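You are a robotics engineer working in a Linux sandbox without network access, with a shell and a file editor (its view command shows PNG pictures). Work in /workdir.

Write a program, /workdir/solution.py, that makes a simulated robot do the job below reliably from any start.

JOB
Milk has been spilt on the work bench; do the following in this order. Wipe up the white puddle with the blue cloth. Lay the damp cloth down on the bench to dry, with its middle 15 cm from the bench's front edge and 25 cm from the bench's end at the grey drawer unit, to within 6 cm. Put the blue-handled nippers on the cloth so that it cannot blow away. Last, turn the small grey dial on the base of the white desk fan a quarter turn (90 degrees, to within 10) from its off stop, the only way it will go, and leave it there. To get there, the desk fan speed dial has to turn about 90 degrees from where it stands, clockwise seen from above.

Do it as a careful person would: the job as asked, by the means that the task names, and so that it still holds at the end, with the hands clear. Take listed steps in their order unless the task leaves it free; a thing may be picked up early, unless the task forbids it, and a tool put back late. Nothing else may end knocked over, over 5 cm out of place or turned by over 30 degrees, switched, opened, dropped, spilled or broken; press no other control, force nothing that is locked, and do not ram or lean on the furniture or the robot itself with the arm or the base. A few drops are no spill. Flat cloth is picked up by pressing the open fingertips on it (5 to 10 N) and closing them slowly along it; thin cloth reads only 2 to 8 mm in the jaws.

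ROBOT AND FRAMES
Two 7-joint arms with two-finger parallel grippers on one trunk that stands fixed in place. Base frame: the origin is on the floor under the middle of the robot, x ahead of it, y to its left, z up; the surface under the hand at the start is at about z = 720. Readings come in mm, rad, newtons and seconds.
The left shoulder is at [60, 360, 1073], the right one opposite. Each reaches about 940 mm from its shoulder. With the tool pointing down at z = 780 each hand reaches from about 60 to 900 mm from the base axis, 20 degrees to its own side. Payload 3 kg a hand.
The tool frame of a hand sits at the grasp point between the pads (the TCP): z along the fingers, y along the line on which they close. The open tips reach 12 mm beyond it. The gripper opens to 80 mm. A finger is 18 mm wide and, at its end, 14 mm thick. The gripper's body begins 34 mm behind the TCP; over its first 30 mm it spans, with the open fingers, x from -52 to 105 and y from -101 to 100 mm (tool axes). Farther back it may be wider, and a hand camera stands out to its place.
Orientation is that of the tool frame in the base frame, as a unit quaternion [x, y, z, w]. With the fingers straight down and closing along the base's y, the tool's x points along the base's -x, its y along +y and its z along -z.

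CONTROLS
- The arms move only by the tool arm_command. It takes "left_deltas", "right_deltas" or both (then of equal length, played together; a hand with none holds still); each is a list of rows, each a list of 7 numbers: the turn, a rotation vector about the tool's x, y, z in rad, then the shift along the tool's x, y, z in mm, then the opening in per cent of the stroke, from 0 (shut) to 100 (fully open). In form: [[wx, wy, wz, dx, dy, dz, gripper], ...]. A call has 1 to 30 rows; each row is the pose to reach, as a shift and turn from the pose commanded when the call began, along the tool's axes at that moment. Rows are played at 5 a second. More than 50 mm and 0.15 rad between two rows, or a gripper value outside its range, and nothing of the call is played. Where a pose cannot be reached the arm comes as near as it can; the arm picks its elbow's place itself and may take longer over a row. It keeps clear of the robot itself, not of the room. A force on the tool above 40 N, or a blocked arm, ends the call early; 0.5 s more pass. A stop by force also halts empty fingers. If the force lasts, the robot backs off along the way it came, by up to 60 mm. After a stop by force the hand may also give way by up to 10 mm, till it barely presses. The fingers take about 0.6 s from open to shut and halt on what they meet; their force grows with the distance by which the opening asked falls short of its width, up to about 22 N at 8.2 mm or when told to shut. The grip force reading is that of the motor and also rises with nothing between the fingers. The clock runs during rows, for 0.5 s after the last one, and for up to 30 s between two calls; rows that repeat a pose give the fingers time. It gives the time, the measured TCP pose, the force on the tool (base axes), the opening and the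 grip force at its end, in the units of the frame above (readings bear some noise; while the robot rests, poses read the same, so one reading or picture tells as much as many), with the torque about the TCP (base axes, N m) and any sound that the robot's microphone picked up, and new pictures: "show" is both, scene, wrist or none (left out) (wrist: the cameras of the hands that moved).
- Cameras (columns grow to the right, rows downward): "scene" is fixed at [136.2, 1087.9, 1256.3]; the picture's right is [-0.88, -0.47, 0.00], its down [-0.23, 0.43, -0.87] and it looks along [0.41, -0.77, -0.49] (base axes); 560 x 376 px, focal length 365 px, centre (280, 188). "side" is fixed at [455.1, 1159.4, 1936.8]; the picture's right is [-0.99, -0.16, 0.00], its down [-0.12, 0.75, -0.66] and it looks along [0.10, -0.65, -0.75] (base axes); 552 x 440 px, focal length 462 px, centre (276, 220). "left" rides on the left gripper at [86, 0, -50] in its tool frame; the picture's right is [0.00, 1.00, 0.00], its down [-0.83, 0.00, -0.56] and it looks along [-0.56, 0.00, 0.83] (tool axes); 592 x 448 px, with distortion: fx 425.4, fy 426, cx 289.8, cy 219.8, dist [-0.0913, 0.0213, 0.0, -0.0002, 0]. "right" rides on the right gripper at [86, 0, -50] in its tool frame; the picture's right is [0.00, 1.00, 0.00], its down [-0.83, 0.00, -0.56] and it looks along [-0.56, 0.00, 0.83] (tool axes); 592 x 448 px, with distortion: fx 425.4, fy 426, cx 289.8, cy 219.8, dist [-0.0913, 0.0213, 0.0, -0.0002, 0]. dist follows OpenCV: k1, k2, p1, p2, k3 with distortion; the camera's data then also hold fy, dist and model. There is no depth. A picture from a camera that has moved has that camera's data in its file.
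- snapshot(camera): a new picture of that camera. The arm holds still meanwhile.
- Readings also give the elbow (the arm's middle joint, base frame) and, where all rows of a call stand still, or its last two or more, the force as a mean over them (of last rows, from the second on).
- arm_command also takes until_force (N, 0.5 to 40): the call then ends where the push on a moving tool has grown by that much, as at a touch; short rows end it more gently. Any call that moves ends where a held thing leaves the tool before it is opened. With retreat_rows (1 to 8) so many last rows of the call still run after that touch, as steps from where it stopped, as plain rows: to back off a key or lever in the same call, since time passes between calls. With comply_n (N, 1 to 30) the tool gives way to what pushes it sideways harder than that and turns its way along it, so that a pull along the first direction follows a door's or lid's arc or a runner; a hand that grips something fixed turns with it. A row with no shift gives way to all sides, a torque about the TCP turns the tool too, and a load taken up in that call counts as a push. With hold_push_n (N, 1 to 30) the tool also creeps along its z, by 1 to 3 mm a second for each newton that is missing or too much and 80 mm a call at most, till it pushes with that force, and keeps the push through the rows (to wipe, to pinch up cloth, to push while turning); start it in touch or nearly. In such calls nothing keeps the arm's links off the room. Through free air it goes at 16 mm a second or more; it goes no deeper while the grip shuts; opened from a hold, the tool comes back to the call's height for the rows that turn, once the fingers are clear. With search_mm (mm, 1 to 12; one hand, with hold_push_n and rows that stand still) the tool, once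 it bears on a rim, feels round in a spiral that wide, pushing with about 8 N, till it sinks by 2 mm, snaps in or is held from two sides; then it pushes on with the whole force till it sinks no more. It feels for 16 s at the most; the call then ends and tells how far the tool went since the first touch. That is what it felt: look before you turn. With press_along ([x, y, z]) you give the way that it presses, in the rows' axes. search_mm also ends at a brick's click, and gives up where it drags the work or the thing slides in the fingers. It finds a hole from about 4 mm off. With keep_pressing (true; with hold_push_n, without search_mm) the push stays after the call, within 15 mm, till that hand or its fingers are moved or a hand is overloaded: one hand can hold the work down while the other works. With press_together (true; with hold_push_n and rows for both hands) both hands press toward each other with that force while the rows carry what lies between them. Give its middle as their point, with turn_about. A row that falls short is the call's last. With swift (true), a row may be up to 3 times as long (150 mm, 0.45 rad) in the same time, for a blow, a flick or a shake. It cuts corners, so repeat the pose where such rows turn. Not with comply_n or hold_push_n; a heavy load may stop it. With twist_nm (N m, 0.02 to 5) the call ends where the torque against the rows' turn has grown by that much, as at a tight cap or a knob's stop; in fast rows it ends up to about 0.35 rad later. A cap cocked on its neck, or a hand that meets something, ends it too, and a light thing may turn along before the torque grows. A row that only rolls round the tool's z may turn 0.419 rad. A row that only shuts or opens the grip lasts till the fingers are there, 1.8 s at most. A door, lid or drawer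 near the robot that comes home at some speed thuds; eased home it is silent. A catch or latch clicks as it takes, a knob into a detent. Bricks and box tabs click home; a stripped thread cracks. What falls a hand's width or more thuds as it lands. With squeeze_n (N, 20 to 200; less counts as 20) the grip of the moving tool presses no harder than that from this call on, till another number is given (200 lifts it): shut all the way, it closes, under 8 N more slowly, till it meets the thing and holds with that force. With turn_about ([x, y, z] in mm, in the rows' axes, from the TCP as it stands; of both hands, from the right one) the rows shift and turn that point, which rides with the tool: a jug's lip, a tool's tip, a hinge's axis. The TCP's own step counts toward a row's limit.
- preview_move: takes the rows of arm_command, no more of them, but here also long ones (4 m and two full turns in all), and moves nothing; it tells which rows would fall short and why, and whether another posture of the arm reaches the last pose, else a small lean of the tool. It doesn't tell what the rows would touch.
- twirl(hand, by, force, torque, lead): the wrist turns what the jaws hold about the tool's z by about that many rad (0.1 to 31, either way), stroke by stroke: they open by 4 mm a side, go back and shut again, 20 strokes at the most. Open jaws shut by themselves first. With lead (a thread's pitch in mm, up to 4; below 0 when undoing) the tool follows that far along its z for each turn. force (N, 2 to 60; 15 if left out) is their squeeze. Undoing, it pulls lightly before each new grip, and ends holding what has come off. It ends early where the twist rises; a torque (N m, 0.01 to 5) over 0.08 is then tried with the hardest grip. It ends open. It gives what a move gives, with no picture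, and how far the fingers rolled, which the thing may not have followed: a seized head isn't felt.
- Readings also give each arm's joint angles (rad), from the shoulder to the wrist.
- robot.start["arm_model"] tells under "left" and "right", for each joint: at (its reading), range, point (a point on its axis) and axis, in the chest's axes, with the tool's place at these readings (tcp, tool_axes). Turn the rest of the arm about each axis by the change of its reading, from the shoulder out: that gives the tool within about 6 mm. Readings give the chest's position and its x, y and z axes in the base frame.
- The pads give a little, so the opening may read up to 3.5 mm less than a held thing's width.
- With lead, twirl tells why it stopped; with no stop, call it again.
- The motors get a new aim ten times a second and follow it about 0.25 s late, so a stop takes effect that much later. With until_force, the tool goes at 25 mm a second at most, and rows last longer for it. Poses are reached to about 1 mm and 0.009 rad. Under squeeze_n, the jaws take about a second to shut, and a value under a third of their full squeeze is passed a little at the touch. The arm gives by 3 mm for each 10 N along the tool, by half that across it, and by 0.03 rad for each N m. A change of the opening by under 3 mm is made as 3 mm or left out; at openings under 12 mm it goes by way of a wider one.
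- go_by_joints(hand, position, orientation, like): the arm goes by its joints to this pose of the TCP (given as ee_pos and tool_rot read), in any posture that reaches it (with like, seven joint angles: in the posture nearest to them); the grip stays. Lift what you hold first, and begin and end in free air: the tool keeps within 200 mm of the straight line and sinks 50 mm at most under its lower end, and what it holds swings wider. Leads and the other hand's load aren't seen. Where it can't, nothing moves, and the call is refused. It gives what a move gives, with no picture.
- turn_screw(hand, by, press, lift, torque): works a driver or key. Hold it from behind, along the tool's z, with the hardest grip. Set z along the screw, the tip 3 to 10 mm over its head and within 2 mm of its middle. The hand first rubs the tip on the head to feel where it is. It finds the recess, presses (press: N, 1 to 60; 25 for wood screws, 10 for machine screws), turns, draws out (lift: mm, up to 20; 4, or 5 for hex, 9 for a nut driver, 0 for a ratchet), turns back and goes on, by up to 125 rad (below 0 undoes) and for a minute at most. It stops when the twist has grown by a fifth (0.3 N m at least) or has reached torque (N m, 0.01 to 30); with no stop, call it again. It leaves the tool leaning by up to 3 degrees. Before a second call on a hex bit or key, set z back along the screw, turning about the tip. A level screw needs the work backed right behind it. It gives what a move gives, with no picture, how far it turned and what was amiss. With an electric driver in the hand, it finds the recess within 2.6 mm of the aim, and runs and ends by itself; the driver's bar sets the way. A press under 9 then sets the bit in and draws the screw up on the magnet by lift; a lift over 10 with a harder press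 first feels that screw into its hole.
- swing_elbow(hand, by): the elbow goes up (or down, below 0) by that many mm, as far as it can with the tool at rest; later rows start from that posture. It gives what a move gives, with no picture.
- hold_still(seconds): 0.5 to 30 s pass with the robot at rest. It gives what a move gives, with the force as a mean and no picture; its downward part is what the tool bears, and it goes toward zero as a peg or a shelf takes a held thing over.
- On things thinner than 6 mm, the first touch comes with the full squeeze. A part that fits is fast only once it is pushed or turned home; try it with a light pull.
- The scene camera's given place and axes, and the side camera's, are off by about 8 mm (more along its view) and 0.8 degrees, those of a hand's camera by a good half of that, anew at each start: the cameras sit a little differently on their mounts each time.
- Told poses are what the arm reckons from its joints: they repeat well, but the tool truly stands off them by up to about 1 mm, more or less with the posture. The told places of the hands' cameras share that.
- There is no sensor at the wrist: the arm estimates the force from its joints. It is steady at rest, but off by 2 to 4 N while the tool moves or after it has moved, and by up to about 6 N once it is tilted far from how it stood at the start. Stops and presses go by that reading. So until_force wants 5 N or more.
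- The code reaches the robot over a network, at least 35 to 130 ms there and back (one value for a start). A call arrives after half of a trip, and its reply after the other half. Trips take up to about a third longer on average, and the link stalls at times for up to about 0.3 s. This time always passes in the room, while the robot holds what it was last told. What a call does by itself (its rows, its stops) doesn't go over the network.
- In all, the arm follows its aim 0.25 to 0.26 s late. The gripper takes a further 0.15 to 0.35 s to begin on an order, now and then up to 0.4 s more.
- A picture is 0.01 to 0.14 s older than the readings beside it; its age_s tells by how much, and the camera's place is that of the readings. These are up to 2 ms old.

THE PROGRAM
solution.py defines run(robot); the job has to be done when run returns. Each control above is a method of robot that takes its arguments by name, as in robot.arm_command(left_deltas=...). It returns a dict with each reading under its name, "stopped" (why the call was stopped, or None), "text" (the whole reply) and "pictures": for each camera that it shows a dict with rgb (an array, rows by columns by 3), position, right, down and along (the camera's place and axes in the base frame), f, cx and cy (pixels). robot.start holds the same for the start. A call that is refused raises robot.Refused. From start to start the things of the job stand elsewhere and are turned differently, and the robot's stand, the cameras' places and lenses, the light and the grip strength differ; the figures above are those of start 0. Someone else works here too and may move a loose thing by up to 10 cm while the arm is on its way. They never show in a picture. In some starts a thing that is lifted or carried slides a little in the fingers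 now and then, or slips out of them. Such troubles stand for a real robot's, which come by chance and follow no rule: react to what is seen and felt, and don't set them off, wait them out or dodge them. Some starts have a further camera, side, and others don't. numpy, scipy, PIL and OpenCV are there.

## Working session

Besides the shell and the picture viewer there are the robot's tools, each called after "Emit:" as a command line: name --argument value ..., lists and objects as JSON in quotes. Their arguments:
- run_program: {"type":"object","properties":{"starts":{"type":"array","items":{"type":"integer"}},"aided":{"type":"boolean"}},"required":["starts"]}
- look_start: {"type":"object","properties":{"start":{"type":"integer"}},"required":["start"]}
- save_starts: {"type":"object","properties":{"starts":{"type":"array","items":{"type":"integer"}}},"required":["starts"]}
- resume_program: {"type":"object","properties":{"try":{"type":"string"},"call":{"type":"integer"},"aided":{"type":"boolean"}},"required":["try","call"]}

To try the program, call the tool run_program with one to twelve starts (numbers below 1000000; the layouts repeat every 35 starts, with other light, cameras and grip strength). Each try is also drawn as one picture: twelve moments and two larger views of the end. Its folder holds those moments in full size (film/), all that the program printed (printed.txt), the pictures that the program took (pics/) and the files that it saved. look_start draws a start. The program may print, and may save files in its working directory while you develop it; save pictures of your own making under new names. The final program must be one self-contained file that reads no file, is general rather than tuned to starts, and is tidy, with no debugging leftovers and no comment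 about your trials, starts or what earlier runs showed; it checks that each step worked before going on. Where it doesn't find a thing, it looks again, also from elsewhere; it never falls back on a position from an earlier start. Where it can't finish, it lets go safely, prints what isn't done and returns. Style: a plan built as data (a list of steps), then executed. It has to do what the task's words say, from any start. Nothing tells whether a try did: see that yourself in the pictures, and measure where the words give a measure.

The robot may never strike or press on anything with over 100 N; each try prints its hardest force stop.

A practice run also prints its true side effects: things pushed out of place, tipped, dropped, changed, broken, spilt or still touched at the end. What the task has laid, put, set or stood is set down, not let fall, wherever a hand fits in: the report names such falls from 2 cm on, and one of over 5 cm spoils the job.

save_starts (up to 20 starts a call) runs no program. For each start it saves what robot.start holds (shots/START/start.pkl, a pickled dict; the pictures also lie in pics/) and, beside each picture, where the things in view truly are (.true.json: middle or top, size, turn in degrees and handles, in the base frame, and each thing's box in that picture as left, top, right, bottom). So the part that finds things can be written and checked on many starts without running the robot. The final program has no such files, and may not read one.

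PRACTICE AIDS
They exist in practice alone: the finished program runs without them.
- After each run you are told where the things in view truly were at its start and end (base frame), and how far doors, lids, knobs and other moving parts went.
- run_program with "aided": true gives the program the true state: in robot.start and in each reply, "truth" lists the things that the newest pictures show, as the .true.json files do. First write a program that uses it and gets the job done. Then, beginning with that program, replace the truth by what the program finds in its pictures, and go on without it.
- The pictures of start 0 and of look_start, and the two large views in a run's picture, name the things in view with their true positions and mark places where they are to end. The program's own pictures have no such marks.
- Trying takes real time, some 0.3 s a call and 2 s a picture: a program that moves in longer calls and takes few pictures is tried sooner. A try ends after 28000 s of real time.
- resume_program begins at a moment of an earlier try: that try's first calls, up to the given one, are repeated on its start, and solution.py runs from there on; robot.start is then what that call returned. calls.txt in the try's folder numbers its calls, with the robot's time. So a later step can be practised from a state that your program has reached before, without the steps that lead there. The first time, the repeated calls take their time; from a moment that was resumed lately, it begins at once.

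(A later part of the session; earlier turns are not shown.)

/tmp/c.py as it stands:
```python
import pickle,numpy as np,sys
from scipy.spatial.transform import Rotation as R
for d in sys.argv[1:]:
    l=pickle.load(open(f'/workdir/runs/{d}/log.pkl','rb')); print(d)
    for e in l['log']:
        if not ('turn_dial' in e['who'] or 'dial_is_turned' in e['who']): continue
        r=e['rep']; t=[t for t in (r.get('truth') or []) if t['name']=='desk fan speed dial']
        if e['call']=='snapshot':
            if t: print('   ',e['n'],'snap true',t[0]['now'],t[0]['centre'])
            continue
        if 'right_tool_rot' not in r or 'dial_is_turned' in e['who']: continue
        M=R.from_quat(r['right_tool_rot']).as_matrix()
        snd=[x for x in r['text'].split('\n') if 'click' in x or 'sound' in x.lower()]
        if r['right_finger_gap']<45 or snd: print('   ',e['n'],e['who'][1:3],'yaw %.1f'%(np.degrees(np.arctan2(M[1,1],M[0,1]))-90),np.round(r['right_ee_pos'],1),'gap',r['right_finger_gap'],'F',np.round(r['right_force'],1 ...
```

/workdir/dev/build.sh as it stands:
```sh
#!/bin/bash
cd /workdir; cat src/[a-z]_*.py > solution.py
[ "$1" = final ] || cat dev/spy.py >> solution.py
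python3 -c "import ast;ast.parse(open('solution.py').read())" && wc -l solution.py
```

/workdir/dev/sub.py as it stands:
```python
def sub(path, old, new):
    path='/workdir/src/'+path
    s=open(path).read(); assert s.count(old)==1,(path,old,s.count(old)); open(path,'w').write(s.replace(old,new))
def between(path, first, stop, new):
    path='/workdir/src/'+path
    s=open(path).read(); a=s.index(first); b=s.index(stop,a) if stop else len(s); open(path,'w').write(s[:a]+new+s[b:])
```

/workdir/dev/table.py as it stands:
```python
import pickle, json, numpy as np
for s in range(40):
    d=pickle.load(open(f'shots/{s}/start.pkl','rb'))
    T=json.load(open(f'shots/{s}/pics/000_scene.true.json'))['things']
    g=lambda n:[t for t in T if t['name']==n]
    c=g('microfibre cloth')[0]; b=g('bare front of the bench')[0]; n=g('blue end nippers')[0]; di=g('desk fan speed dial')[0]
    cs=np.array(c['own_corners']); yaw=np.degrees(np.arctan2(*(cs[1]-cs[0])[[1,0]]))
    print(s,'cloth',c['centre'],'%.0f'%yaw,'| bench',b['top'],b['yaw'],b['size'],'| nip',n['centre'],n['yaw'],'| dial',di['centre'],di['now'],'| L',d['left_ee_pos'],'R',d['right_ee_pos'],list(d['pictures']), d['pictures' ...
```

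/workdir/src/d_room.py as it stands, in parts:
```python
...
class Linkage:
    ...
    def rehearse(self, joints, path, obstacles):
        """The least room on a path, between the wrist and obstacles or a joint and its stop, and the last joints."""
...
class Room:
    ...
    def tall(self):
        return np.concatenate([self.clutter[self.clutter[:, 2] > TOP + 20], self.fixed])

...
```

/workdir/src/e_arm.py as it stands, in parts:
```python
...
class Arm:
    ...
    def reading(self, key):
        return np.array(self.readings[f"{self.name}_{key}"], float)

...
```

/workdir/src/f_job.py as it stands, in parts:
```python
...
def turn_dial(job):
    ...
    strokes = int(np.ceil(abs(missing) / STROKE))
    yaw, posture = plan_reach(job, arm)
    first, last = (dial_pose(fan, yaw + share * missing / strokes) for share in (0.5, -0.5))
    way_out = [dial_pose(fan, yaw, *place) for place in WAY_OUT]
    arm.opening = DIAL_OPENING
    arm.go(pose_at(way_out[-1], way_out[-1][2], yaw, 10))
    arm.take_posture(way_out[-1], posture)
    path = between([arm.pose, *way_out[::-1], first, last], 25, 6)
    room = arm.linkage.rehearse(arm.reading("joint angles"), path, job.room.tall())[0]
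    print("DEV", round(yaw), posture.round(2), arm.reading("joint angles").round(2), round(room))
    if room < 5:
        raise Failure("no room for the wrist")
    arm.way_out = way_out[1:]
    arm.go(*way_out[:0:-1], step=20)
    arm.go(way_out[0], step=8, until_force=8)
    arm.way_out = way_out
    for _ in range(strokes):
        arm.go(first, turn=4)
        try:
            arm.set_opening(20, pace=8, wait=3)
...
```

```bash
cd /workdir && for d in 014_start45 014_start60 014_start39; do python3 dev/wrist.py $d; done; python3 /tmp/c.py 014_start39; cat > /tmp/e.py <<'E'
exec(open('/workdir/dev/sub.py').read())
sub('f_job.py','''    room = arm.linkage.rehearse(arm.reading("joint angles"), path, job.room.tall())[0]
    print("DEV", round(yaw), posture.round(2), arm.reading("joint angles").round(2), round(room))
    if room < 5:
''','''    if arm.linkage.rehearse(arm.reading("joint angles"), path, job.room.tall())[0] < 5:
''')
E
python3 /tmp/e.py; dev/build.sh; python3 dev/table.py 2>/dev/null | head -40
```

```text
014_start45 least gap 34 post call 20 least j6 -0.43
014_start60 least gap 27 post call 30 least j6 -0.47
014_start39 least gap 43 post call 21 least j6 -0.33
014_start39
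    13 snap true 0.0 [835.0, -250.0, 767.0]
    15 snap true 0.0 [835.0, -250.0, 767.0]
    21 ['set_opening', 'turn_dial'] yaw 21.7 [ 832.1 -251.2  772.5] gap 31.4 F [ 1.5  1.9 -0.2] T [0.09 0.29 0.26] []
    22 ['follow', 'go'] yaw -8.6 [ 831.7 -251.4  773.2] gap 31.4 F [0.6 6.9 0.4] T [-0.17  0.45  0.07] []
    25 ['set_opening', 'turn_dial'] yaw 21.9 [ 832.6 -252.9  772.6] gap 31.1 F [2.3 0.3 0. ] T [0.1  0.41 0.18] []
    26 ['follow', 'go'] yaw -8.7 [ 832.9 -252.   773.4] gap 31.1 F [ 3.1 -4.  -0.2] T [0.78 0.48 0.07] ['heard: click']
    29 ['set_opening', 'turn_dial'] yaw 21.8 [ 832.6 -252.9  772.8] gap 31.4 F [ 2.5 -0.3 -0.9] T [0.13 0.62 0.08] []
    30 ['follow', 'go'] yaw -8.2 [ 832.4 -252.4  773.3] gap 31.1 F [ 0.3 -1.7 -0.7] T [-0.12  0.7  -0.04] []
    37 snap true 90.8 [834.0, -253.0, 767.0]
    39 snap true 90.8 [834.0, -253.0, 767.0]
1188 solution.py
0 cloth [553.0, 248.0, 723.0] -91 | bench [375.0, 130.0, 720.0] -90.0 [1100.0, 240.0] | nip [492.0, -310.0, 725.0] 165.0 | dial [835.0, -300.0, 767.0] 0.0 | L [630.5, 145.6, 1094.2] R [529.4, -306.5, 1018.7] ['scene', 'right', 'left', 'side'] [ 136.2 1087.9 1256.3] [0.0, 0.0, 1073.0]
1 cloth [553.0, 248.0, 723.0] -91 | bench [375.0, 130.0, 720.0] -90.0 [1100.0, 240.0] | nip [565.0, -101.0, 725.0] 91.0 | dial [835.0, -300.0, 767.0] 0.0 | L [563.1, 217.0, 1085.4] R [509.3, -223.6, 1036.4] ['scene', 'right', 'left', 'side'] [ 807.4 -841.  1342.5] [-0.0, 0.0, 1072.9]
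2 cloth [503.0, 198.0, 723.0] -91 | bench [325.0, 80.0, 720.0] -90.0 [1100.0, 240.0] | nip [480.0, -263.0, 725.0] -86.0 | dial [785.0, -350.0, 767.0] 0.0 | L [555.3, 97.6, 1016.3] R [539.2, -386.8, 1032.4] ['scene', 'right', 'left', 'side'] [ 238.8 -971.8 1089.4] [0.0, -0.1, 1072.9]
3 cloth [552.0, 248.0, 723.0] -91 | bench [375.0, 130.0, 720.0] -90.0 [1100.0, 240.0] | nip [413.0, -256.0, 725.0] -165.0 | dial [835.0, -300.0, 767.0] 0.0 | L [599.7, 144.4, 1088.4] R [543.2, -359.2, 1099.8] ['scene', 'right', 'left', 'side'] [ 148.5 1070.1 1326. ] [0.1, -0.1, 1073.2]
4 cloth [552.0, 298.0, 723.0] -91 | bench [375.0, 180.0, 720.0] -90.0 [1100.0, 240.0] | nip [556.0, -74.0, 725.0] 17.0 | dial [835.0, -250.0, 767.0] 0.0 | L [581.3, 207.2, 1078.3] R [484.3, -273.1, 1101.7] ['scene', 'right', 'left', 'side'] [   5.6 1113.6 1122.3] [0.1, -0.0, 1073.1]
5 cloth [552.0, 248.0, 723.0] -91 | bench [375.0, 130.0, 720.0] -90.0 [1100.0, 240.0] | nip [490.0, -274.0, 725.0] -130.0 | dial [835.0, -300.0, 767.0] 0.0 | L [536.3, 190.3, 1057.4] R [498.3, -363.3, 1091.3] ['scene', 'right', 'left', 'side'] [  71.9 1022.9 1350.8] [-0.1, -0.0, 1073.0]
6 cloth [503.0, 248.0, 723.0] -91 | bench [325.0, 130.0, 720.0] -90.0 [1100.0, 240.0] | nip [356.0, -253.0, 725.0] 135.0 | dial [785.0, -300.0, 767.0] 0.0 | L [597.5, 172.7, 1041.7] R [581.9, -307.5, 1035.2] ['scene', 'right', 'left', 'side'] [ 844.  1065.6 1371.9] [0.0, -0.1, 1073.1]
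7 cloth [553.0, 298.0, 723.0] -91 | bench [375.0, 180.0, 720.0] -90.0 [1100.0, 240.0] | nip [538.0, -4.0, 726.0] -99.0 | dial [835.0, -250.0, 767.0] 0.0 | L [609.2, 233.7, 1095.3] R [505.3, -208.3, 1109.7] ['scene', 'right', 'left', 'side'] [ 189.1 -815.5 1213.3] [-0.2, 0.0, 1072.6]
8 cloth [502.0, 198.0, 723.0] -91 | bench [325.0, 80.0, 720.0] -90.0 [1100.0, 240.0] | nip [346.0, -178.0, 725.0] 15.0 | dial [785.0, -350.0, 767.0] 0.0 | L [332.4, 49.2, 1124.5] R [451.0, -331.5, 1039.4] ['scene', 'right', 'left', 'side'] [ 730.2 1379.2 1512.4] [0.1, 0.1, 1073.2]
9 cloth [503.0, 298.0, 723.0] -91 | bench [325.0, 180.0, 720.0] -90.0 [1100.0, 240.0] | nip [627.0, -274.0, 725.0] -86.0 | dial [785.0, -250.0, 767.0] 0.0 | L [564.7, 135.4, 1035.1] R [641.7, -271.0, 1083.8] ['scene', 'right', 'left', 'side'] [ 113.  1164.6 1217.7] [-0.2, 0.0, 1073.0]
10 cloth [503.0, 398.0, 723.0] -91 | bench [325.0, 280.0, 720.0] -90.0 [1100.0, 240.0] | nip [638.0, -149.0, 725.0] 93.0 | dial [785.0, -150.0, 767.0] 0.0 | L [477.9, 223.1, 1110.4] R [546.0, -195.1, 1061.7] ['scene', 'right', 'left', 'side'] [ 399.6 -774.8 1203.1] [-0.1, 0.1, 1073.1]
11 cloth [552.0, 198.0, 723.0] -91 | bench [375.0, 80.0, 720.0] -90.0 [1100.0, 240.0] | nip [435.0, -195.0, 725.0] -177.0 | dial [835.0, -350.0, 767.0] 0.0 | L [519.7, 155.9, 1055.6] R [433.3, -346.0, 1099.0] ['scene', 'right', 'left', 'side'] [ 286.9 -949.6 1196.2] [-0.0, -0.2, 1072.9]
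12 cloth [503.0, 248.0, 723.0] -91 | bench [325.0, 130.0, 720.0] -90.0 [1100.0, 240.0] | nip [639.0, -288.0, 725.0] -22.0 | dial [785.0, -300.0, 767.0] 0.0 | L [519.8, 172.9, 1084.3] R [450.7, -307.9, 1122.0] ['scene', 'right', 'left', 'side'] [ 404.8 -935.1 1162.2] [0.2, -0.1, 1073.1]
13 cloth [552.0, 198.0, 723.0] -91 | bench [375.0, 80.0, 720.0] -90.0 [1100.0, 240.0] | nip [480.0, -400.0, 725.0] 87.0 | dial [835.0, -350.0, 767.0] 0.0 | L [334.6, 30.4, 1114.0] R [516.6, -440.8, 1099.4] ['scene', 'right', 'left', 'side'] [ 866.7 1444.5 1249.3] [-0.1, 0.1, 1072.8]
14 cloth [502.0, 198.0, 723.0] -91 | bench [325.0, 80.0, 720.0] -90.0 [1100.0, 240.0] | nip [669.0, -345.0, 725.0] 147.0 | dial [785.0, -350.0, 767.0] 0.0 | L [408.3, 42.4, 1056.1] R [423.2, -365.5, 1115.1] ['scene', 'right', 'left', 'side'] [ 248.5 -915.7 1307.5] [-0.1, 0.0, 1073.2]
15 cloth [503.0, 248.0, 723.0] -91 | bench [325.0, 130.0, 720.0] -90.0 [1100.0, 240.0] | nip [667.0, -306.0, 725.0] 69.0 | dial [785.0, -300.0, 767.0] 0.0 | L [501.1, 141.4, 1078.9] R [507.6, -273.6, 1086.5] ['scene', 'right', 'left', 'side'] [ 121.6 -878.5 1134.5] [0.1, -0.0, 1073.1]
16 cloth [503.0, 198.0, 723.0] -91 | bench [325.0, 80.0, 720.0] -90.0 [1100.0, 240.0] | nip [444.0, -462.0, 725.0] -87.0 | dial [785.0, -350.0, 767.0] 0.0 | L [627.5, 106.0, 1040.4] R [438.6, -324.4, 1099.6] ['scene', 'right', 'left', 'side'] [ 678.5 1835.3 1422.2] [0.1, 0.1, 1072.9]
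17 cloth [503.0, 198.0, 723.0] -91 | bench [325.0, 80.0, 720.0] -90.0 [1100.0, 240.0] | nip [453.0, -395.0, 725.0] 139.0 | dial [785.0, -350.0, 767.0] 0.0 | L [405.2, 64.2, 1075.2] R [531.7, -428.9, 1094.5] ['scene', 'right', 'left', 'side'] [ 802.  1373.4 1471. ] [-0.1, 0.2, 1073.2]
18 cloth [553.0, 248.0, 723.0] -91 | bench [375.0, 130.0, 720.0] -90.0 [1100.0, 240.0] | nip [340.0, -184.0, 725.0] -119.0 | dial [835.0, -300.0, 767.0] 0.0 | L [593.7, 127.5, 1056.5] R [492.2, -314.5, 1089.5] ['scene', 'right', 'left', 'side'] [ 296.8 -892.9 1205.9] [0.1, 0.1, 1072.9]
19 cloth [503.0, 248.0, 723.0] -91 | bench [325.0, 130.0, 720.0] -90.0 [1100.0, 240.0] | nip [486.0, -263.0, 725.0] -96.0 | dial [785.0, -300.0, 767.0] 0.0 | L [562.4, 177.9, 1044.5] R [451.9, -248.7, 1049.1] ['scene', 'right', 'left', 'side'] [ 377.7 -936.  1145.8] [-0.1, 0.1, 1073.0]
20 cloth [553.0, 298.0, 723.0] -91 | bench [375.0, 180.0, 720.0] -90.0 [1100.0, 240.0] | nip [631.0, -200.0, 725.0] 168.0 | dial [835.0, -250.0, 767.0] 0.0 | L [557.9, 139.9, 1078.4] R [480.2, -271.5, 1054.9] ['scene', 'right', 'left', 'side'] [ 360.  -884.8 1099.7] [0.2, 0.2, 1073.0]
21 cloth [503.0, 248.0, 723.0] -91 | bench [325.0, 130.0, 720.0] -90.0 [1100.0, 240.0] | nip [387.0, -119.0, 725.0] -5.0 | dial [785.0, -300.0, 767.0] 0.0 | L [606.0, 146.4, 1048.1] R [506.4, -271.2, 1108.4] ['scene', 'right', 'left', 'side'] [ 797.9 1133.5 1236.5] [-0.1, -0.1, 1073.0]
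22 cloth [553.0, 298.0, 723.0] -91 | bench [375.0, 180.0, 720.0] -90.0 [1100.0, 240.0] | nip [529.0, -18.0, 726.0] -99.0 | dial [835.0, -250.0, 767.0] 0.0 | L [533.3, 173.9, 1024.4] R [478.4, -239.3, 1021.5] ['scene', 'right', 'left', 'side'] [ -70.2 1068.4 1109.8] [-0.0, 0.1, 1073.1]
23 cloth [552.0, 198.0, 723.0] -91 | bench [375.0, 80.0, 720.0] -90.0 [1100.0, 240.0] | nip [537.0, -237.0, 725.0] -36.0 | dial [835.0, -350.0, 767.0] 0.0 | L [514.8, 159.6, 1066.1] R [511.9, -334.6, 1086.7] ['scene', 'right', 'left', 'side'] [  86.6 -852.2 1275. ] [0.1, 0.0, 1073.1]
24 cloth [553.0, 248.0, 723.0] -91 | bench [375.0, 130.0, 720.0] -90.0 [1100.0, 240.0] | nip [504.0, -102.0, 725.0] -76.0 | dial [835.0, -300.0, 767.0] 0.0 | L [655.1, 202.6, 1033.9] R [593.4, -361.2, 1031.3] ['scene', 'right', 'left', 'side'] [ -32.8  951.5 1365.8] [0.0, 0.1, 1072.8]
25 cloth [502.0, 98.0, 723.0] -91 | bench [325.0, -20.0, 720.0] -90.0 [1100.0, 240.0] | nip [355.0, -392.0, 725.0] -106.0 | dial [785.0, -450.0, 767.0] 0.0 | L [556.4, 22.5, 1073.3] R [402.0, -397.8, 1092.2] ['scene', 'right', 'left', 'side'] [  32.3 -964.1 1234.2] [-0.0, 0.1, 1072.9]
26 cloth [553.0, 248.0, 723.0] -91 | bench [375.0, 130.0, 720.0] -90.0 [1100.0, 240.0] | nip [551.0, -231.0, 725.0] 21.0 | dial [835.0, -300.0, 767.0] 0.0 | L [601.5, 233.8, 1094.2] R [501.6, -298.7, 1055.3] ['scene', 'right', 'left', 'side'] [  28.2 1068.  1158.3] [0.1, -0.0, 1072.9]
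27 cloth [503.0, 248.0, 723.0] -91 | bench [325.0, 130.0, 720.0] -90.0 [1100.0, 240.0] | nip [380.0, -149.0, 725.0] 48.0 | dial [785.0, -300.0, 767.0] 0.0 | L [569.8, 158.1, 1125.4] R [593.9, -282.9, 1015.9] ['scene', 'right', 'left', 'side'] [ 386.  -947.5 1084. ] [0.0, -0.1, 1073.0]
28 cloth [552.0, 148.0, 723.0] -91 | bench [375.0, 30.0, 720.0] -90.0 [1100.0, 240.0] | nip [388.0, -375.0, 725.0] 68.0 | dial [835.0, -400.0, 767.0] 0.0 | L [483.5, 40.4, 1026.1] R [399.4, -372.4, 1016.7] ['scene', 'right', 'left', 'side'] [  26.6  979.  1108.5] [-0.1, -0.1, 1073.0]
29 cloth [503.0, 298.0, 723.0] -91 | bench [325.0, 180.0, 720.0] -90.0 [1100.0, 240.0] | nip [455.0, -37.0, 725.0] -152.0 | dial [785.0, -250.0, 767.0] 0.0 | L [594.3, 221.9, 1111.7] R [641.8, -225.3, 1106.6] ['scene', 'right', 'left', 'side'] [ 417.3 -863.6 1246.7] [0.1, 0.2, 1073.0]
30 cloth [553.0, 198.0, 723.0] -91 | bench [375.0, 80.0, 720.0] -90.0 [1100.0, 240.0] | nip [518.0, -127.0, 726.0] -175.0 | dial [835.0, -350.0, 767.0] 0.0 | L [541.7, 158.7, 1071.6] R [467.1, -310.7, 1041.2] ['scene', 'right', 'left', 'side'] [ 747.  1131.9 1148. ] [-0.1, 0.1, 1072.8]
31 cloth [553.0, 248.0, 723.0] -91 | bench [375.0, 130.0, 720.0] -90.0 [1100.0, 240.0] | nip [698.0, -369.0, 725.0] 25.0 | dial [835.0, -300.0, 767.0] 0.0 | L [517.4, 93.6, 1108.1] R [565.2, -391.4, 1044.9] ['scene', 'right', 'left', 'side'] [  91.1 -805.2 1273.1] [0.1, 0.1, 1073.2]
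32 cloth [553.0, 248.0, 723.0] -91 | bench [375.0, 130.0, 720.0] -90.0 [1100.0, 240.0] | nip [720.0, -356.0, 725.0] -60.0 | dial [835.0, -300.0, 767.0] 0.0 | L [537.0, 171.1, 1123.6] R [583.3, -357.2, 1030.8] ['scene', 'right', 'left', 'side'] [  23.2 -819.8 1088.4] [-0.1, 0.0, 1073.1]
33 cloth [553.0, 148.0, 723.0] -91 | bench [375.0, 30.0, 720.0] -90.0 [1100.0, 240.0] | nip [728.0, -381.0, 725.0] -72.0 | dial [835.0, -400.0, 767.0] 0.0 | L [408.6, 44.1, 1102.8] R [409.7, -316.5, 1065.1] ['scene', 'right', 'left', 'side'] [ 101.4 1008.2 1140.1] [-0.2, -0.0, 1073.0]
34 cloth [553.0, 248.0, 723.0] -91 | bench [375.0, 130.0, 720.0] -90.0 [1100.0, 240.0] | nip [474.0, -328.0, 725.0] 79.0 | dial [835.0, -300.0, 767.0] 0.0 | L [509.4, 139.1, 1092.3] R [533.7, -273.6, 1098.0] ['scene', 'right', 'left', 'side'] [  99.8 1097.3 1183.5] [0.2, 0.2, 1073.0]
35 cloth [553.0, 248.0, 723.0] -91 | bench [375.0, 130.0, 720.0] -90.0 [1100.0, 240.0] | nip [492.0, -310.0, 725.0] 165.0 | dial [835.0, -300.0, 767.0] 0.0 | L [557.9, 183.0, 1080.5] R [472.8, -318.1, 1076.9] ['scene', 'right', 'left', 'side'] [ 158.3 1069.5 1336.5] [0.1, 0.2, 1073.1]
36 cloth [552.0, 248.0, 723.0] -91 | bench [375.0, 130.0, 720.0] -90.0 [1100.0, 240.0] | nip [565.0, -101.0, 725.0] 91.0 | dial [835.0, -300.0, 767.0] 0.0 | L [550.6, 227.0, 1111.4] R [602.5, -288.9, 1015.3] ['scene', 'right', 'left', 'side'] [  39.2 -754.6 1330.2] [-0.1, -0.0, 1073.1]
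37 cloth [503.0, 198.0, 723.0] -91 | bench [325.0, 80.0, 720.0] -90.0 [1100.0, 240.0] | nip [480.0, -263.0, 725.0] -86.0 | dial [785.0, -350.0, 767.0] 0.0 | L [510.6, 124.7, 1036.0] R [534.4, -436.6, 1033.6] ['scene', 'right', 'left', 'side'] [ 769.  1117.9 1131.4] [-0.1, 0.2, 1072.9]
38 cloth [553.0, 248.0, 723.0] -91 | bench [375.0, 130.0, 720.0] -90.0 [1100.0, 240.0] | nip [413.0, -256.0, 725.0] -165.0 | dial [835.0, -300.0, 767.0] 0.0 | L [493.1, 167.1, 1109.8] R [543.0, -336.9, 1023.2] ['scene', 'right', 'left', 'side'] [ 791.5 1168.3 1165.5] [-0.1, 0.0, 1073.1]
39 cloth [553.0, 298.0, 723.0] -91 | bench [375.0, 180.0, 720.0] -90.0 [1100.0, 240.0] | nip [556.0, -75.0, 725.0] 17.0 | dial [835.0, -250.0, 767.0] 0.0 | L [532.7, 260.1, 1024.5] R [525.1, -197.2, 1110.3] ['scene', 'right', 'left', 'side'] [ 278.2 -846.7 1197.8] [-0.1, 0.0, 1073.1]
```

Emit:
run_program --starts '[12,10,25]' --aided true

```text
start 12: the program ran to its end; ended at 259 s after 134 calls; force stops 0; side effects: none; picture: runs/015_start12/film.png
truly, at the start (base frame, mm): microfibre cloth middle [503.0, 248.0, 723.0], its own corners [[403.0, 351.0, 725.0], [398.0, 154.0, 723.0], [596.0, 148.0, 723.0], [602.0, 345.0, 724.0]], 100% lying open; bare front of the bench top [325.0, 130.0, 720.0], turned -90.0 degrees; blue end nippers middle [639.0, -288.0, 725.0], turned -22.0 degrees; desk fan speed dial middle [785.0, -300.0, 767.0], turned to 0.0 degrees (shut 0.0, open 120.0); single runner middle [600.0, 70.0, 742.0], turned -90.0 degrees; single notch middle [555.0, 70.0, 726.0], turned -90.0 degrees; spare end of the long tie wire middle [495.0, 71.0, 720.0], turned to 0.0 degrees (shut -130.0, open 130.0); spare end of the long tie wire middle [515.0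, 54.0, 720.0], turned to -0.0 degrees (shut -130.0, open 130.0); spare end of the long tie wire middle [475.0, 54.0, 720.0], turned to -0.0 degrees (shut -130.0, open 130.0); desk fan vanes middle [813.0, -300.0, 985.0], turned to 0.0 degrees (shut 0.0, open 180.0); single runner middle [600.0, 25.0, 742.0], turned -70.0 degrees; spare end of the long tie wire middle [516.0, 36.0, 720.0], turned 91.0 degrees; spare end of the long tie wire middle [496.0, 36.0, 720.0], turned 91.0 degrees; single notch middle [555.0, 25.0, 726.0], turned -75.0 degrees; spare end of the long tie wire middle [476.0, 36.0, 720.0], turned 91.0 degrees; single runner middle [600.0, -20.0, 742.0], turned -50.0 degrees
truly, at the end (base frame, mm): microfibre cloth middle [345.0, -204.0, 723.0], its own corners [[242.0, -104.0, 725.0], [245.0, -301.0, 723.0], [440.0, -301.0, 723.0], [441.0, -104.0, 724.0]], 100% lying open; bare front of the bench top [325.0, 130.0, 720.0], turned -90.0 degrees; blue end nippers middle [354.0, -197.0, 730.0], turned -33.0 degrees; desk fan speed dial middle [784.0, -299.0, 767.0], turned to 90.5 degrees (shut 0.0, open 120.0); hand brush middle [560.0, -870.0, 929.0], turned -90.0 degrees; umbrella handle middle [637.0, 640.0, 732.0], turned -177.0 degrees
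truly, parts that move: desk fan speed dial turns from 0 (shut) to 120 (open) degrees: 0 at the start, 0 to 90.5 on the way, 90.5 at the end; spare end of the long tie wire turns from -130 (shut) to 130 (open) degrees: 0 at the start, 0 to 0 on the way, 0 at the end; spare end of the long tie wire turns from -130 (shut) to 130 (open) degrees: -0 at the start, -0 to -0 on the way, -0 at the end; spare end of the long tie wire turns from -130 (shut) to 130 (open) degrees: -0 at the start, -0 to -0 on the way, -0 at the end; desk fan vanes turns from 0 (shut) to 180 (open) degrees: 0 at the start, 0 to 32096.9 on the way, 32096.9 at the end; handle of the blue end nippers turns from 0 (shut) to 15 (open) degrees: 15 at the start, -0 to 15 on the way, 15 at the end; spare end of the long tie wire turns from -130 (shut) to 130 (open) degrees: 0 at the start, 0 to 0 on the way, 0 at the end; spare end of the long tie wire turns from -130 (shut) to 130 (open) degrees: 0 at the start, 0 to 0 on the way, 0 at the end
  ! 95 ['play', 'set_opening', 'set_down', 'move_nippers', 'weigh_down_cloth'] heard: thud
The dial stands at 0 degrees.
The dial stands at 91 degrees.
All done.

start 10: the program ran to its end; ended at 279 s after 153 calls; force stops 0; side effects: none; picture: runs/015_start10/film.png
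truly, at the start (base frame, mm): microfibre cloth middle [503.0, 398.0, 723.0], its own corners [[403.0, 501.0, 725.0], [398.0, 304.0, 723.0], [596.0, 298.0, 723.0], [602.0, 495.0, 724.0]], 100% lying open; bare front of the bench top [325.0, 280.0, 720.0], turned -90.0 degrees; blue end nippers middle [638.0, -149.0, 725.0], turned 93.0 degrees; desk fan speed dial middle [785.0, -150.0, 767.0], turned to 0.0 degrees (shut 0.0, open 120.0); desk fan vanes middle [813.0, -150.0, 985.0], turned to 0.0 degrees (shut 0.0, open 180.0); handle of the blue end nippers middle [657.0, -146.0, 725.0], turned to 15.0 degrees (shut 0.0, open 15.0); desk fan middle [855.0, -150.0, 919.0], turned -90.0 degrees; spare end of the long tie wire middle [495.0, 221.0, 720.0], turned to 0.0 degrees (shut -130.0, open 130.0); spare end of the long tie wire middle [475.0, 204.0, 720.0], turned to -0.0 degrees (shut -130.0, open 130.0); spare end of the long tie wire middle [476.0, 186.0, 720.0], turned 91.0 degrees; single notch middle [555.0, 220.0, 726.0], turned -90.0 degrees; single runner middle [600.0, 220.0, 742.0], turned -90.0 degrees; single notch middle [555.0, 175.0, 726.0], turned -75.0 degrees; single runner middle [600.0, 175.0, 742.0], turned -70.0 degrees; green tub middle [670.0, 10.0, 753.0], turned -90.0 degrees; single notch middle [555.0, 130.0, 726.0], turned -60.0 degrees
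truly, at the end (base frame, mm): microfibre cloth middle [345.0, -52.0, 723.0], its own corners [[244.0, 49.0, 725.0], [243.0, -148.0, 723.0], [440.0, -151.0, 723.0], [442.0, 46.0, 724.0]], 100% lying open; bare front of the bench top [325.0, 280.0, 720.0], turned -90.0 degrees; blue end nippers middle [344.0, -44.0, 730.0], turned 73.0 degrees; desk fan speed dial middle [784.0, -148.0, 767.0], turned to 86.6 degrees (shut 0.0, open 120.0); hand brush middle [560.0, -720.0, 929.0], turned -90.0 degrees; shaft with a handle middle [638.0, 500.0, 728.0], turned -177.0 degrees
truly, parts that move: desk fan speed dial turns from 0 (shut) to 120 (open) degrees: 0 at the start, 0 to 91.6 on the way, 86.6 at the end; desk fan vanes turns from 0 (shut) to 180 (open) degrees: 0 at the start, 0 to 29719.3 on the way, 29719.2 at the end; handle of the blue end nippers turns from 0 (shut) to 15 (open) degrees: 15 at the start, -0 to 15 on the way, 15 at the end; spare end of the long tie wire turns from -130 (shut) to 130 (open) degrees: 0 at the start, 0 to 0 on the way, 0 at the end; spare end of the long tie wire turns from -130 (shut) to 130 (open) degrees: -0 at the start, -0 to -0 on the way, -0 at the end; spare end of the long tie wire turns from -130 (shut) to 130 (open) degrees: 0 at the start, 0 to 0 on the way, 0 at the end; spare end of the long tie wire turns from -130 (shut) to 130 (open) degrees: 0 at the start, 0 to 0 on the way, 0 at the end; spare end of the long tie wire turns from -130 (shut) to 130 (open) degrees: 0 at the start, 0 to 0 on the way, 0 at the end
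  ! 97 ['play', 'set_opening', 'set_down', 'move_nippers', 'weigh_down_cloth'] heard: thud
The dial stands at 0 degrees.
The dial stands at 95 degrees.
The dial stands at 90 degrees.
All done.

start 25: the program ran to its end; ended at 233 s after 152 calls; force stops 0; side effects: none; picture: runs/015_start25/film.png
truly, at the start (base frame, mm): microfibre cloth middle [502.0, 98.0, 723.0], its own corners [[403.0, 202.0, 725.0], [398.0, 5.0, 723.0], [596.0, -2.0, 723.0], [602.0, 195.0, 724.0]], 100% lying open; bare front of the bench top [325.0, -20.0, 720.0], turned -90.0 degrees; blue end nippers middle [355.0, -392.0, 725.0], turned -106.0 degrees; desk fan speed dial middle [785.0, -450.0, 767.0], turned to 0.0 degrees (shut 0.0, open 120.0); single runner middle [600.0, -80.0, 742.0], turned -90.0 degrees; single notch middle [555.0, -80.0, 726.0], turned -90.0 degrees; spare end of the long tie wire middle [515.0, -79.0, 720.0], turned to 0.0 degrees (shut -130.0, open 130.0); single runner middle [600.0, -125.0, 742.0], turned -70.0 degrees; handle of the blue end nippers middle [335.0, -388.0, 725.0], turned to 15.0 degrees (shut 0.0, open 15.0); spare end of the long tie wire middle [515.0, -96.0, 720.0], turned to -0.0 degrees (shut -130.0, open 130.0); single notch middle [555.0, -125.0, 726.0], turned -75.0 degrees; spare end of the long tie wire middle [516.0, -114.0, 720.0], turned 91.0 degrees; single runner middle [600.0, -170.0, 742.0], turned -50.0 degrees; shaft with a handle middle [638.0, 200.0, 728.0], turned -177.0 degrees; single notch middle [555.0, -170.0, 726.0], turned -60.0 degrees; white tub middle [700.0, -160.0, 753.0], turned -90.0 degrees
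truly, at the end (base frame, mm): microfibre cloth middle [349.0, -349.0, 723.0], its own corners [[247.0, -248.0, 725.0], [248.0, -446.0, 723.0], [444.0, -447.0, 723.0], [446.0, -250.0, 724.0]], 100% lying open; bare front of the bench top [325.0, -20.0, 720.0], turned -90.0 degrees; blue end nippers middle [357.0, -348.0, 730.0], turned -106.0 degrees; desk fan speed dial middle [785.0, -450.0, 767.0], turned to 0.0 degrees (shut 0.0, open 120.0); handle of the blue end nippers middle [337.0, -344.0, 730.0], turned to 15.0 degrees (shut 0.0, open 15.0); spare end of the long tie wire middle [477.0, -246.0, 720.0], turned to 0.0 degrees (shut -130.0, open 130.0); spare end of the long tie wire middle [477.0, -229.0, 720.0], turned to 0.0 degrees (shut -130.0, open 130.0); spare end of the long tie wire middle [497.0, -246.0, 720.0], turned to 0.0 degrees (shut -130.0, open 130.0); spare end of the long tie wire middle [497.0, -229.0, 720.0], turned to 0.0 degrees (shut -130.0, open 130.0); single notch middle [555.0, -170.0, 726.0], turned -60.0 degrees; single notch middle [555.0, -125.0, 726.0], turned -75.0 degrees; single runner middle [600.0, -170.0, 742.0], turned -50.0 degrees; green tub middle [670.0, -290.0, 753.0], turned -90.0 degrees; single runner middle [600.0, -125.0, 742.0], turned -70.0 degrees; single notch middle [555.0, -80.0, 726.0], turned -90.0 degrees; single runner middle [600.0, -80.0, 742.0], turned -90.0 degrees
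truly, parts that move: desk fan speed dial turns from 0 (shut) to 120 (open) degrees: 0 at the start, 0 to 0 on the way, 0 at the end; spare end of the long tie wire turns from -130 (shut) to 130 (open) degrees: 0 at the start, 0 to 0 on the way, 0 at the end; handle of the blue end nippers turns from 0 (shut) to 15 (open) degrees: 15 at the start, -0 to 15 on the way, 15 at the end; spare end of the long tie wire turns from -130 (shut) to 130 (open) degrees: -0 at the start, -0 to -0 on the way, -0 at the end; spare end of the long tie wire turns from -130 (shut) to 130 (open) degrees: 0 at the start, 0 to 0 on the way, 0 at the end; desk fan vanes turns from 0 (shut) to 180 (open) degrees: 0 at the start, 0 to 0 on the way, 0 at the end; spare end of the long tie wire turns from -130 (shut) to 130 (open) degrees: 0 at the start, 0 to 0 on the way, 0 at the end; spare end of the long tie wire turns from -130 (shut) to 130 (open) degrees: 0 at the start, 0 to 0 on the way, 0 at the end
, 'go', 'view_from', 'look_at'] stopped in row 1 (right hand): the arm was blocked (arm near the robot's body); the commanded pose is now the measured one
put the nippers on the cloth: stopped in row 1 (right hand): the arm was blocked (arm near the robot's body); the commanded pose is now the measured one
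  ! 144 ['play', 'follow', 'go', 'withdraw', 'view_from'] right hand out of reach, approached as far as the arm can: row 1 (row 1: the arm would meet the robot's body; short by 13.0 mm and 0.0 rad)
  ! 145 ['play', 'follow', 'go', 'withdraw', 'view_from'] right hand out of reach, approached as far as the arm can: row 1 (row 1: the arm can't take that pose from this posture; short by 37.0 mm an
  ! 146 ['play', 'follow', 'go', 'view_from', 'look_at'] stopped in row 1 (right hand): the arm was blocked (arm near the robot's body); the commanded pose is now the measured one
put the nippers on the cloth: stopped in row 1 (right hand): the arm was blocked (arm near the robot's body); the commanded pose is now the measured one
  ! 147 ['play', 'follow', 'go', 'withdraw', 'view_from'] right hand out of reach, approached as far as the arm can: row 1 (row 1: the arm would meet the robot's body; short by 13.0 mm and 0.0 rad)
  ! 148 ['play', 'follow', 'go', 'withdraw', 'view_from'] right hand out of reach, approached as far as the arm can: row 1 (row 1: the arm can't take that pose from this posture; short by 37.0 mm an
  ! 149 ['play', 'follow', 'go', 'view_from', 'look_at'] stopped in row 1 (right hand): the arm was blocked (arm near the robot's body); the commanded pose is now the measured one
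put the nippers on the cloth: stopped in row 1 (right hand): the arm was blocked (arm near the robot's body); the commanded pose is now the measured one
Not done: put the nippers on the cloth; turn the fan's dial; see that the nippers still hold the cloth
  ! 150 ['play', 'follow', 'go', 'withdraw', 'rest'] right hand out of reach, approached as far as the arm can: row 1 (row 1: the arm would meet the robot's body; short by 13.0 mm and 0.0 rad)
  ! 151 ['play', 'follow', 'go', 'withdraw', 'rest'] right hand out of reach, approached as far as the arm can: row 1 (row 1: the arm can't take that pose from this posture; short by 37.0 mm an
  ! 152 ['play', 'follow', 'go', 'rest', 'run'] right hand out of reach, approached as far as the arm can: row 1 (row 1: the arm can't take that pose from this posture; short by 37.0 mm an
The right hand could not go back: the arm fell short
```

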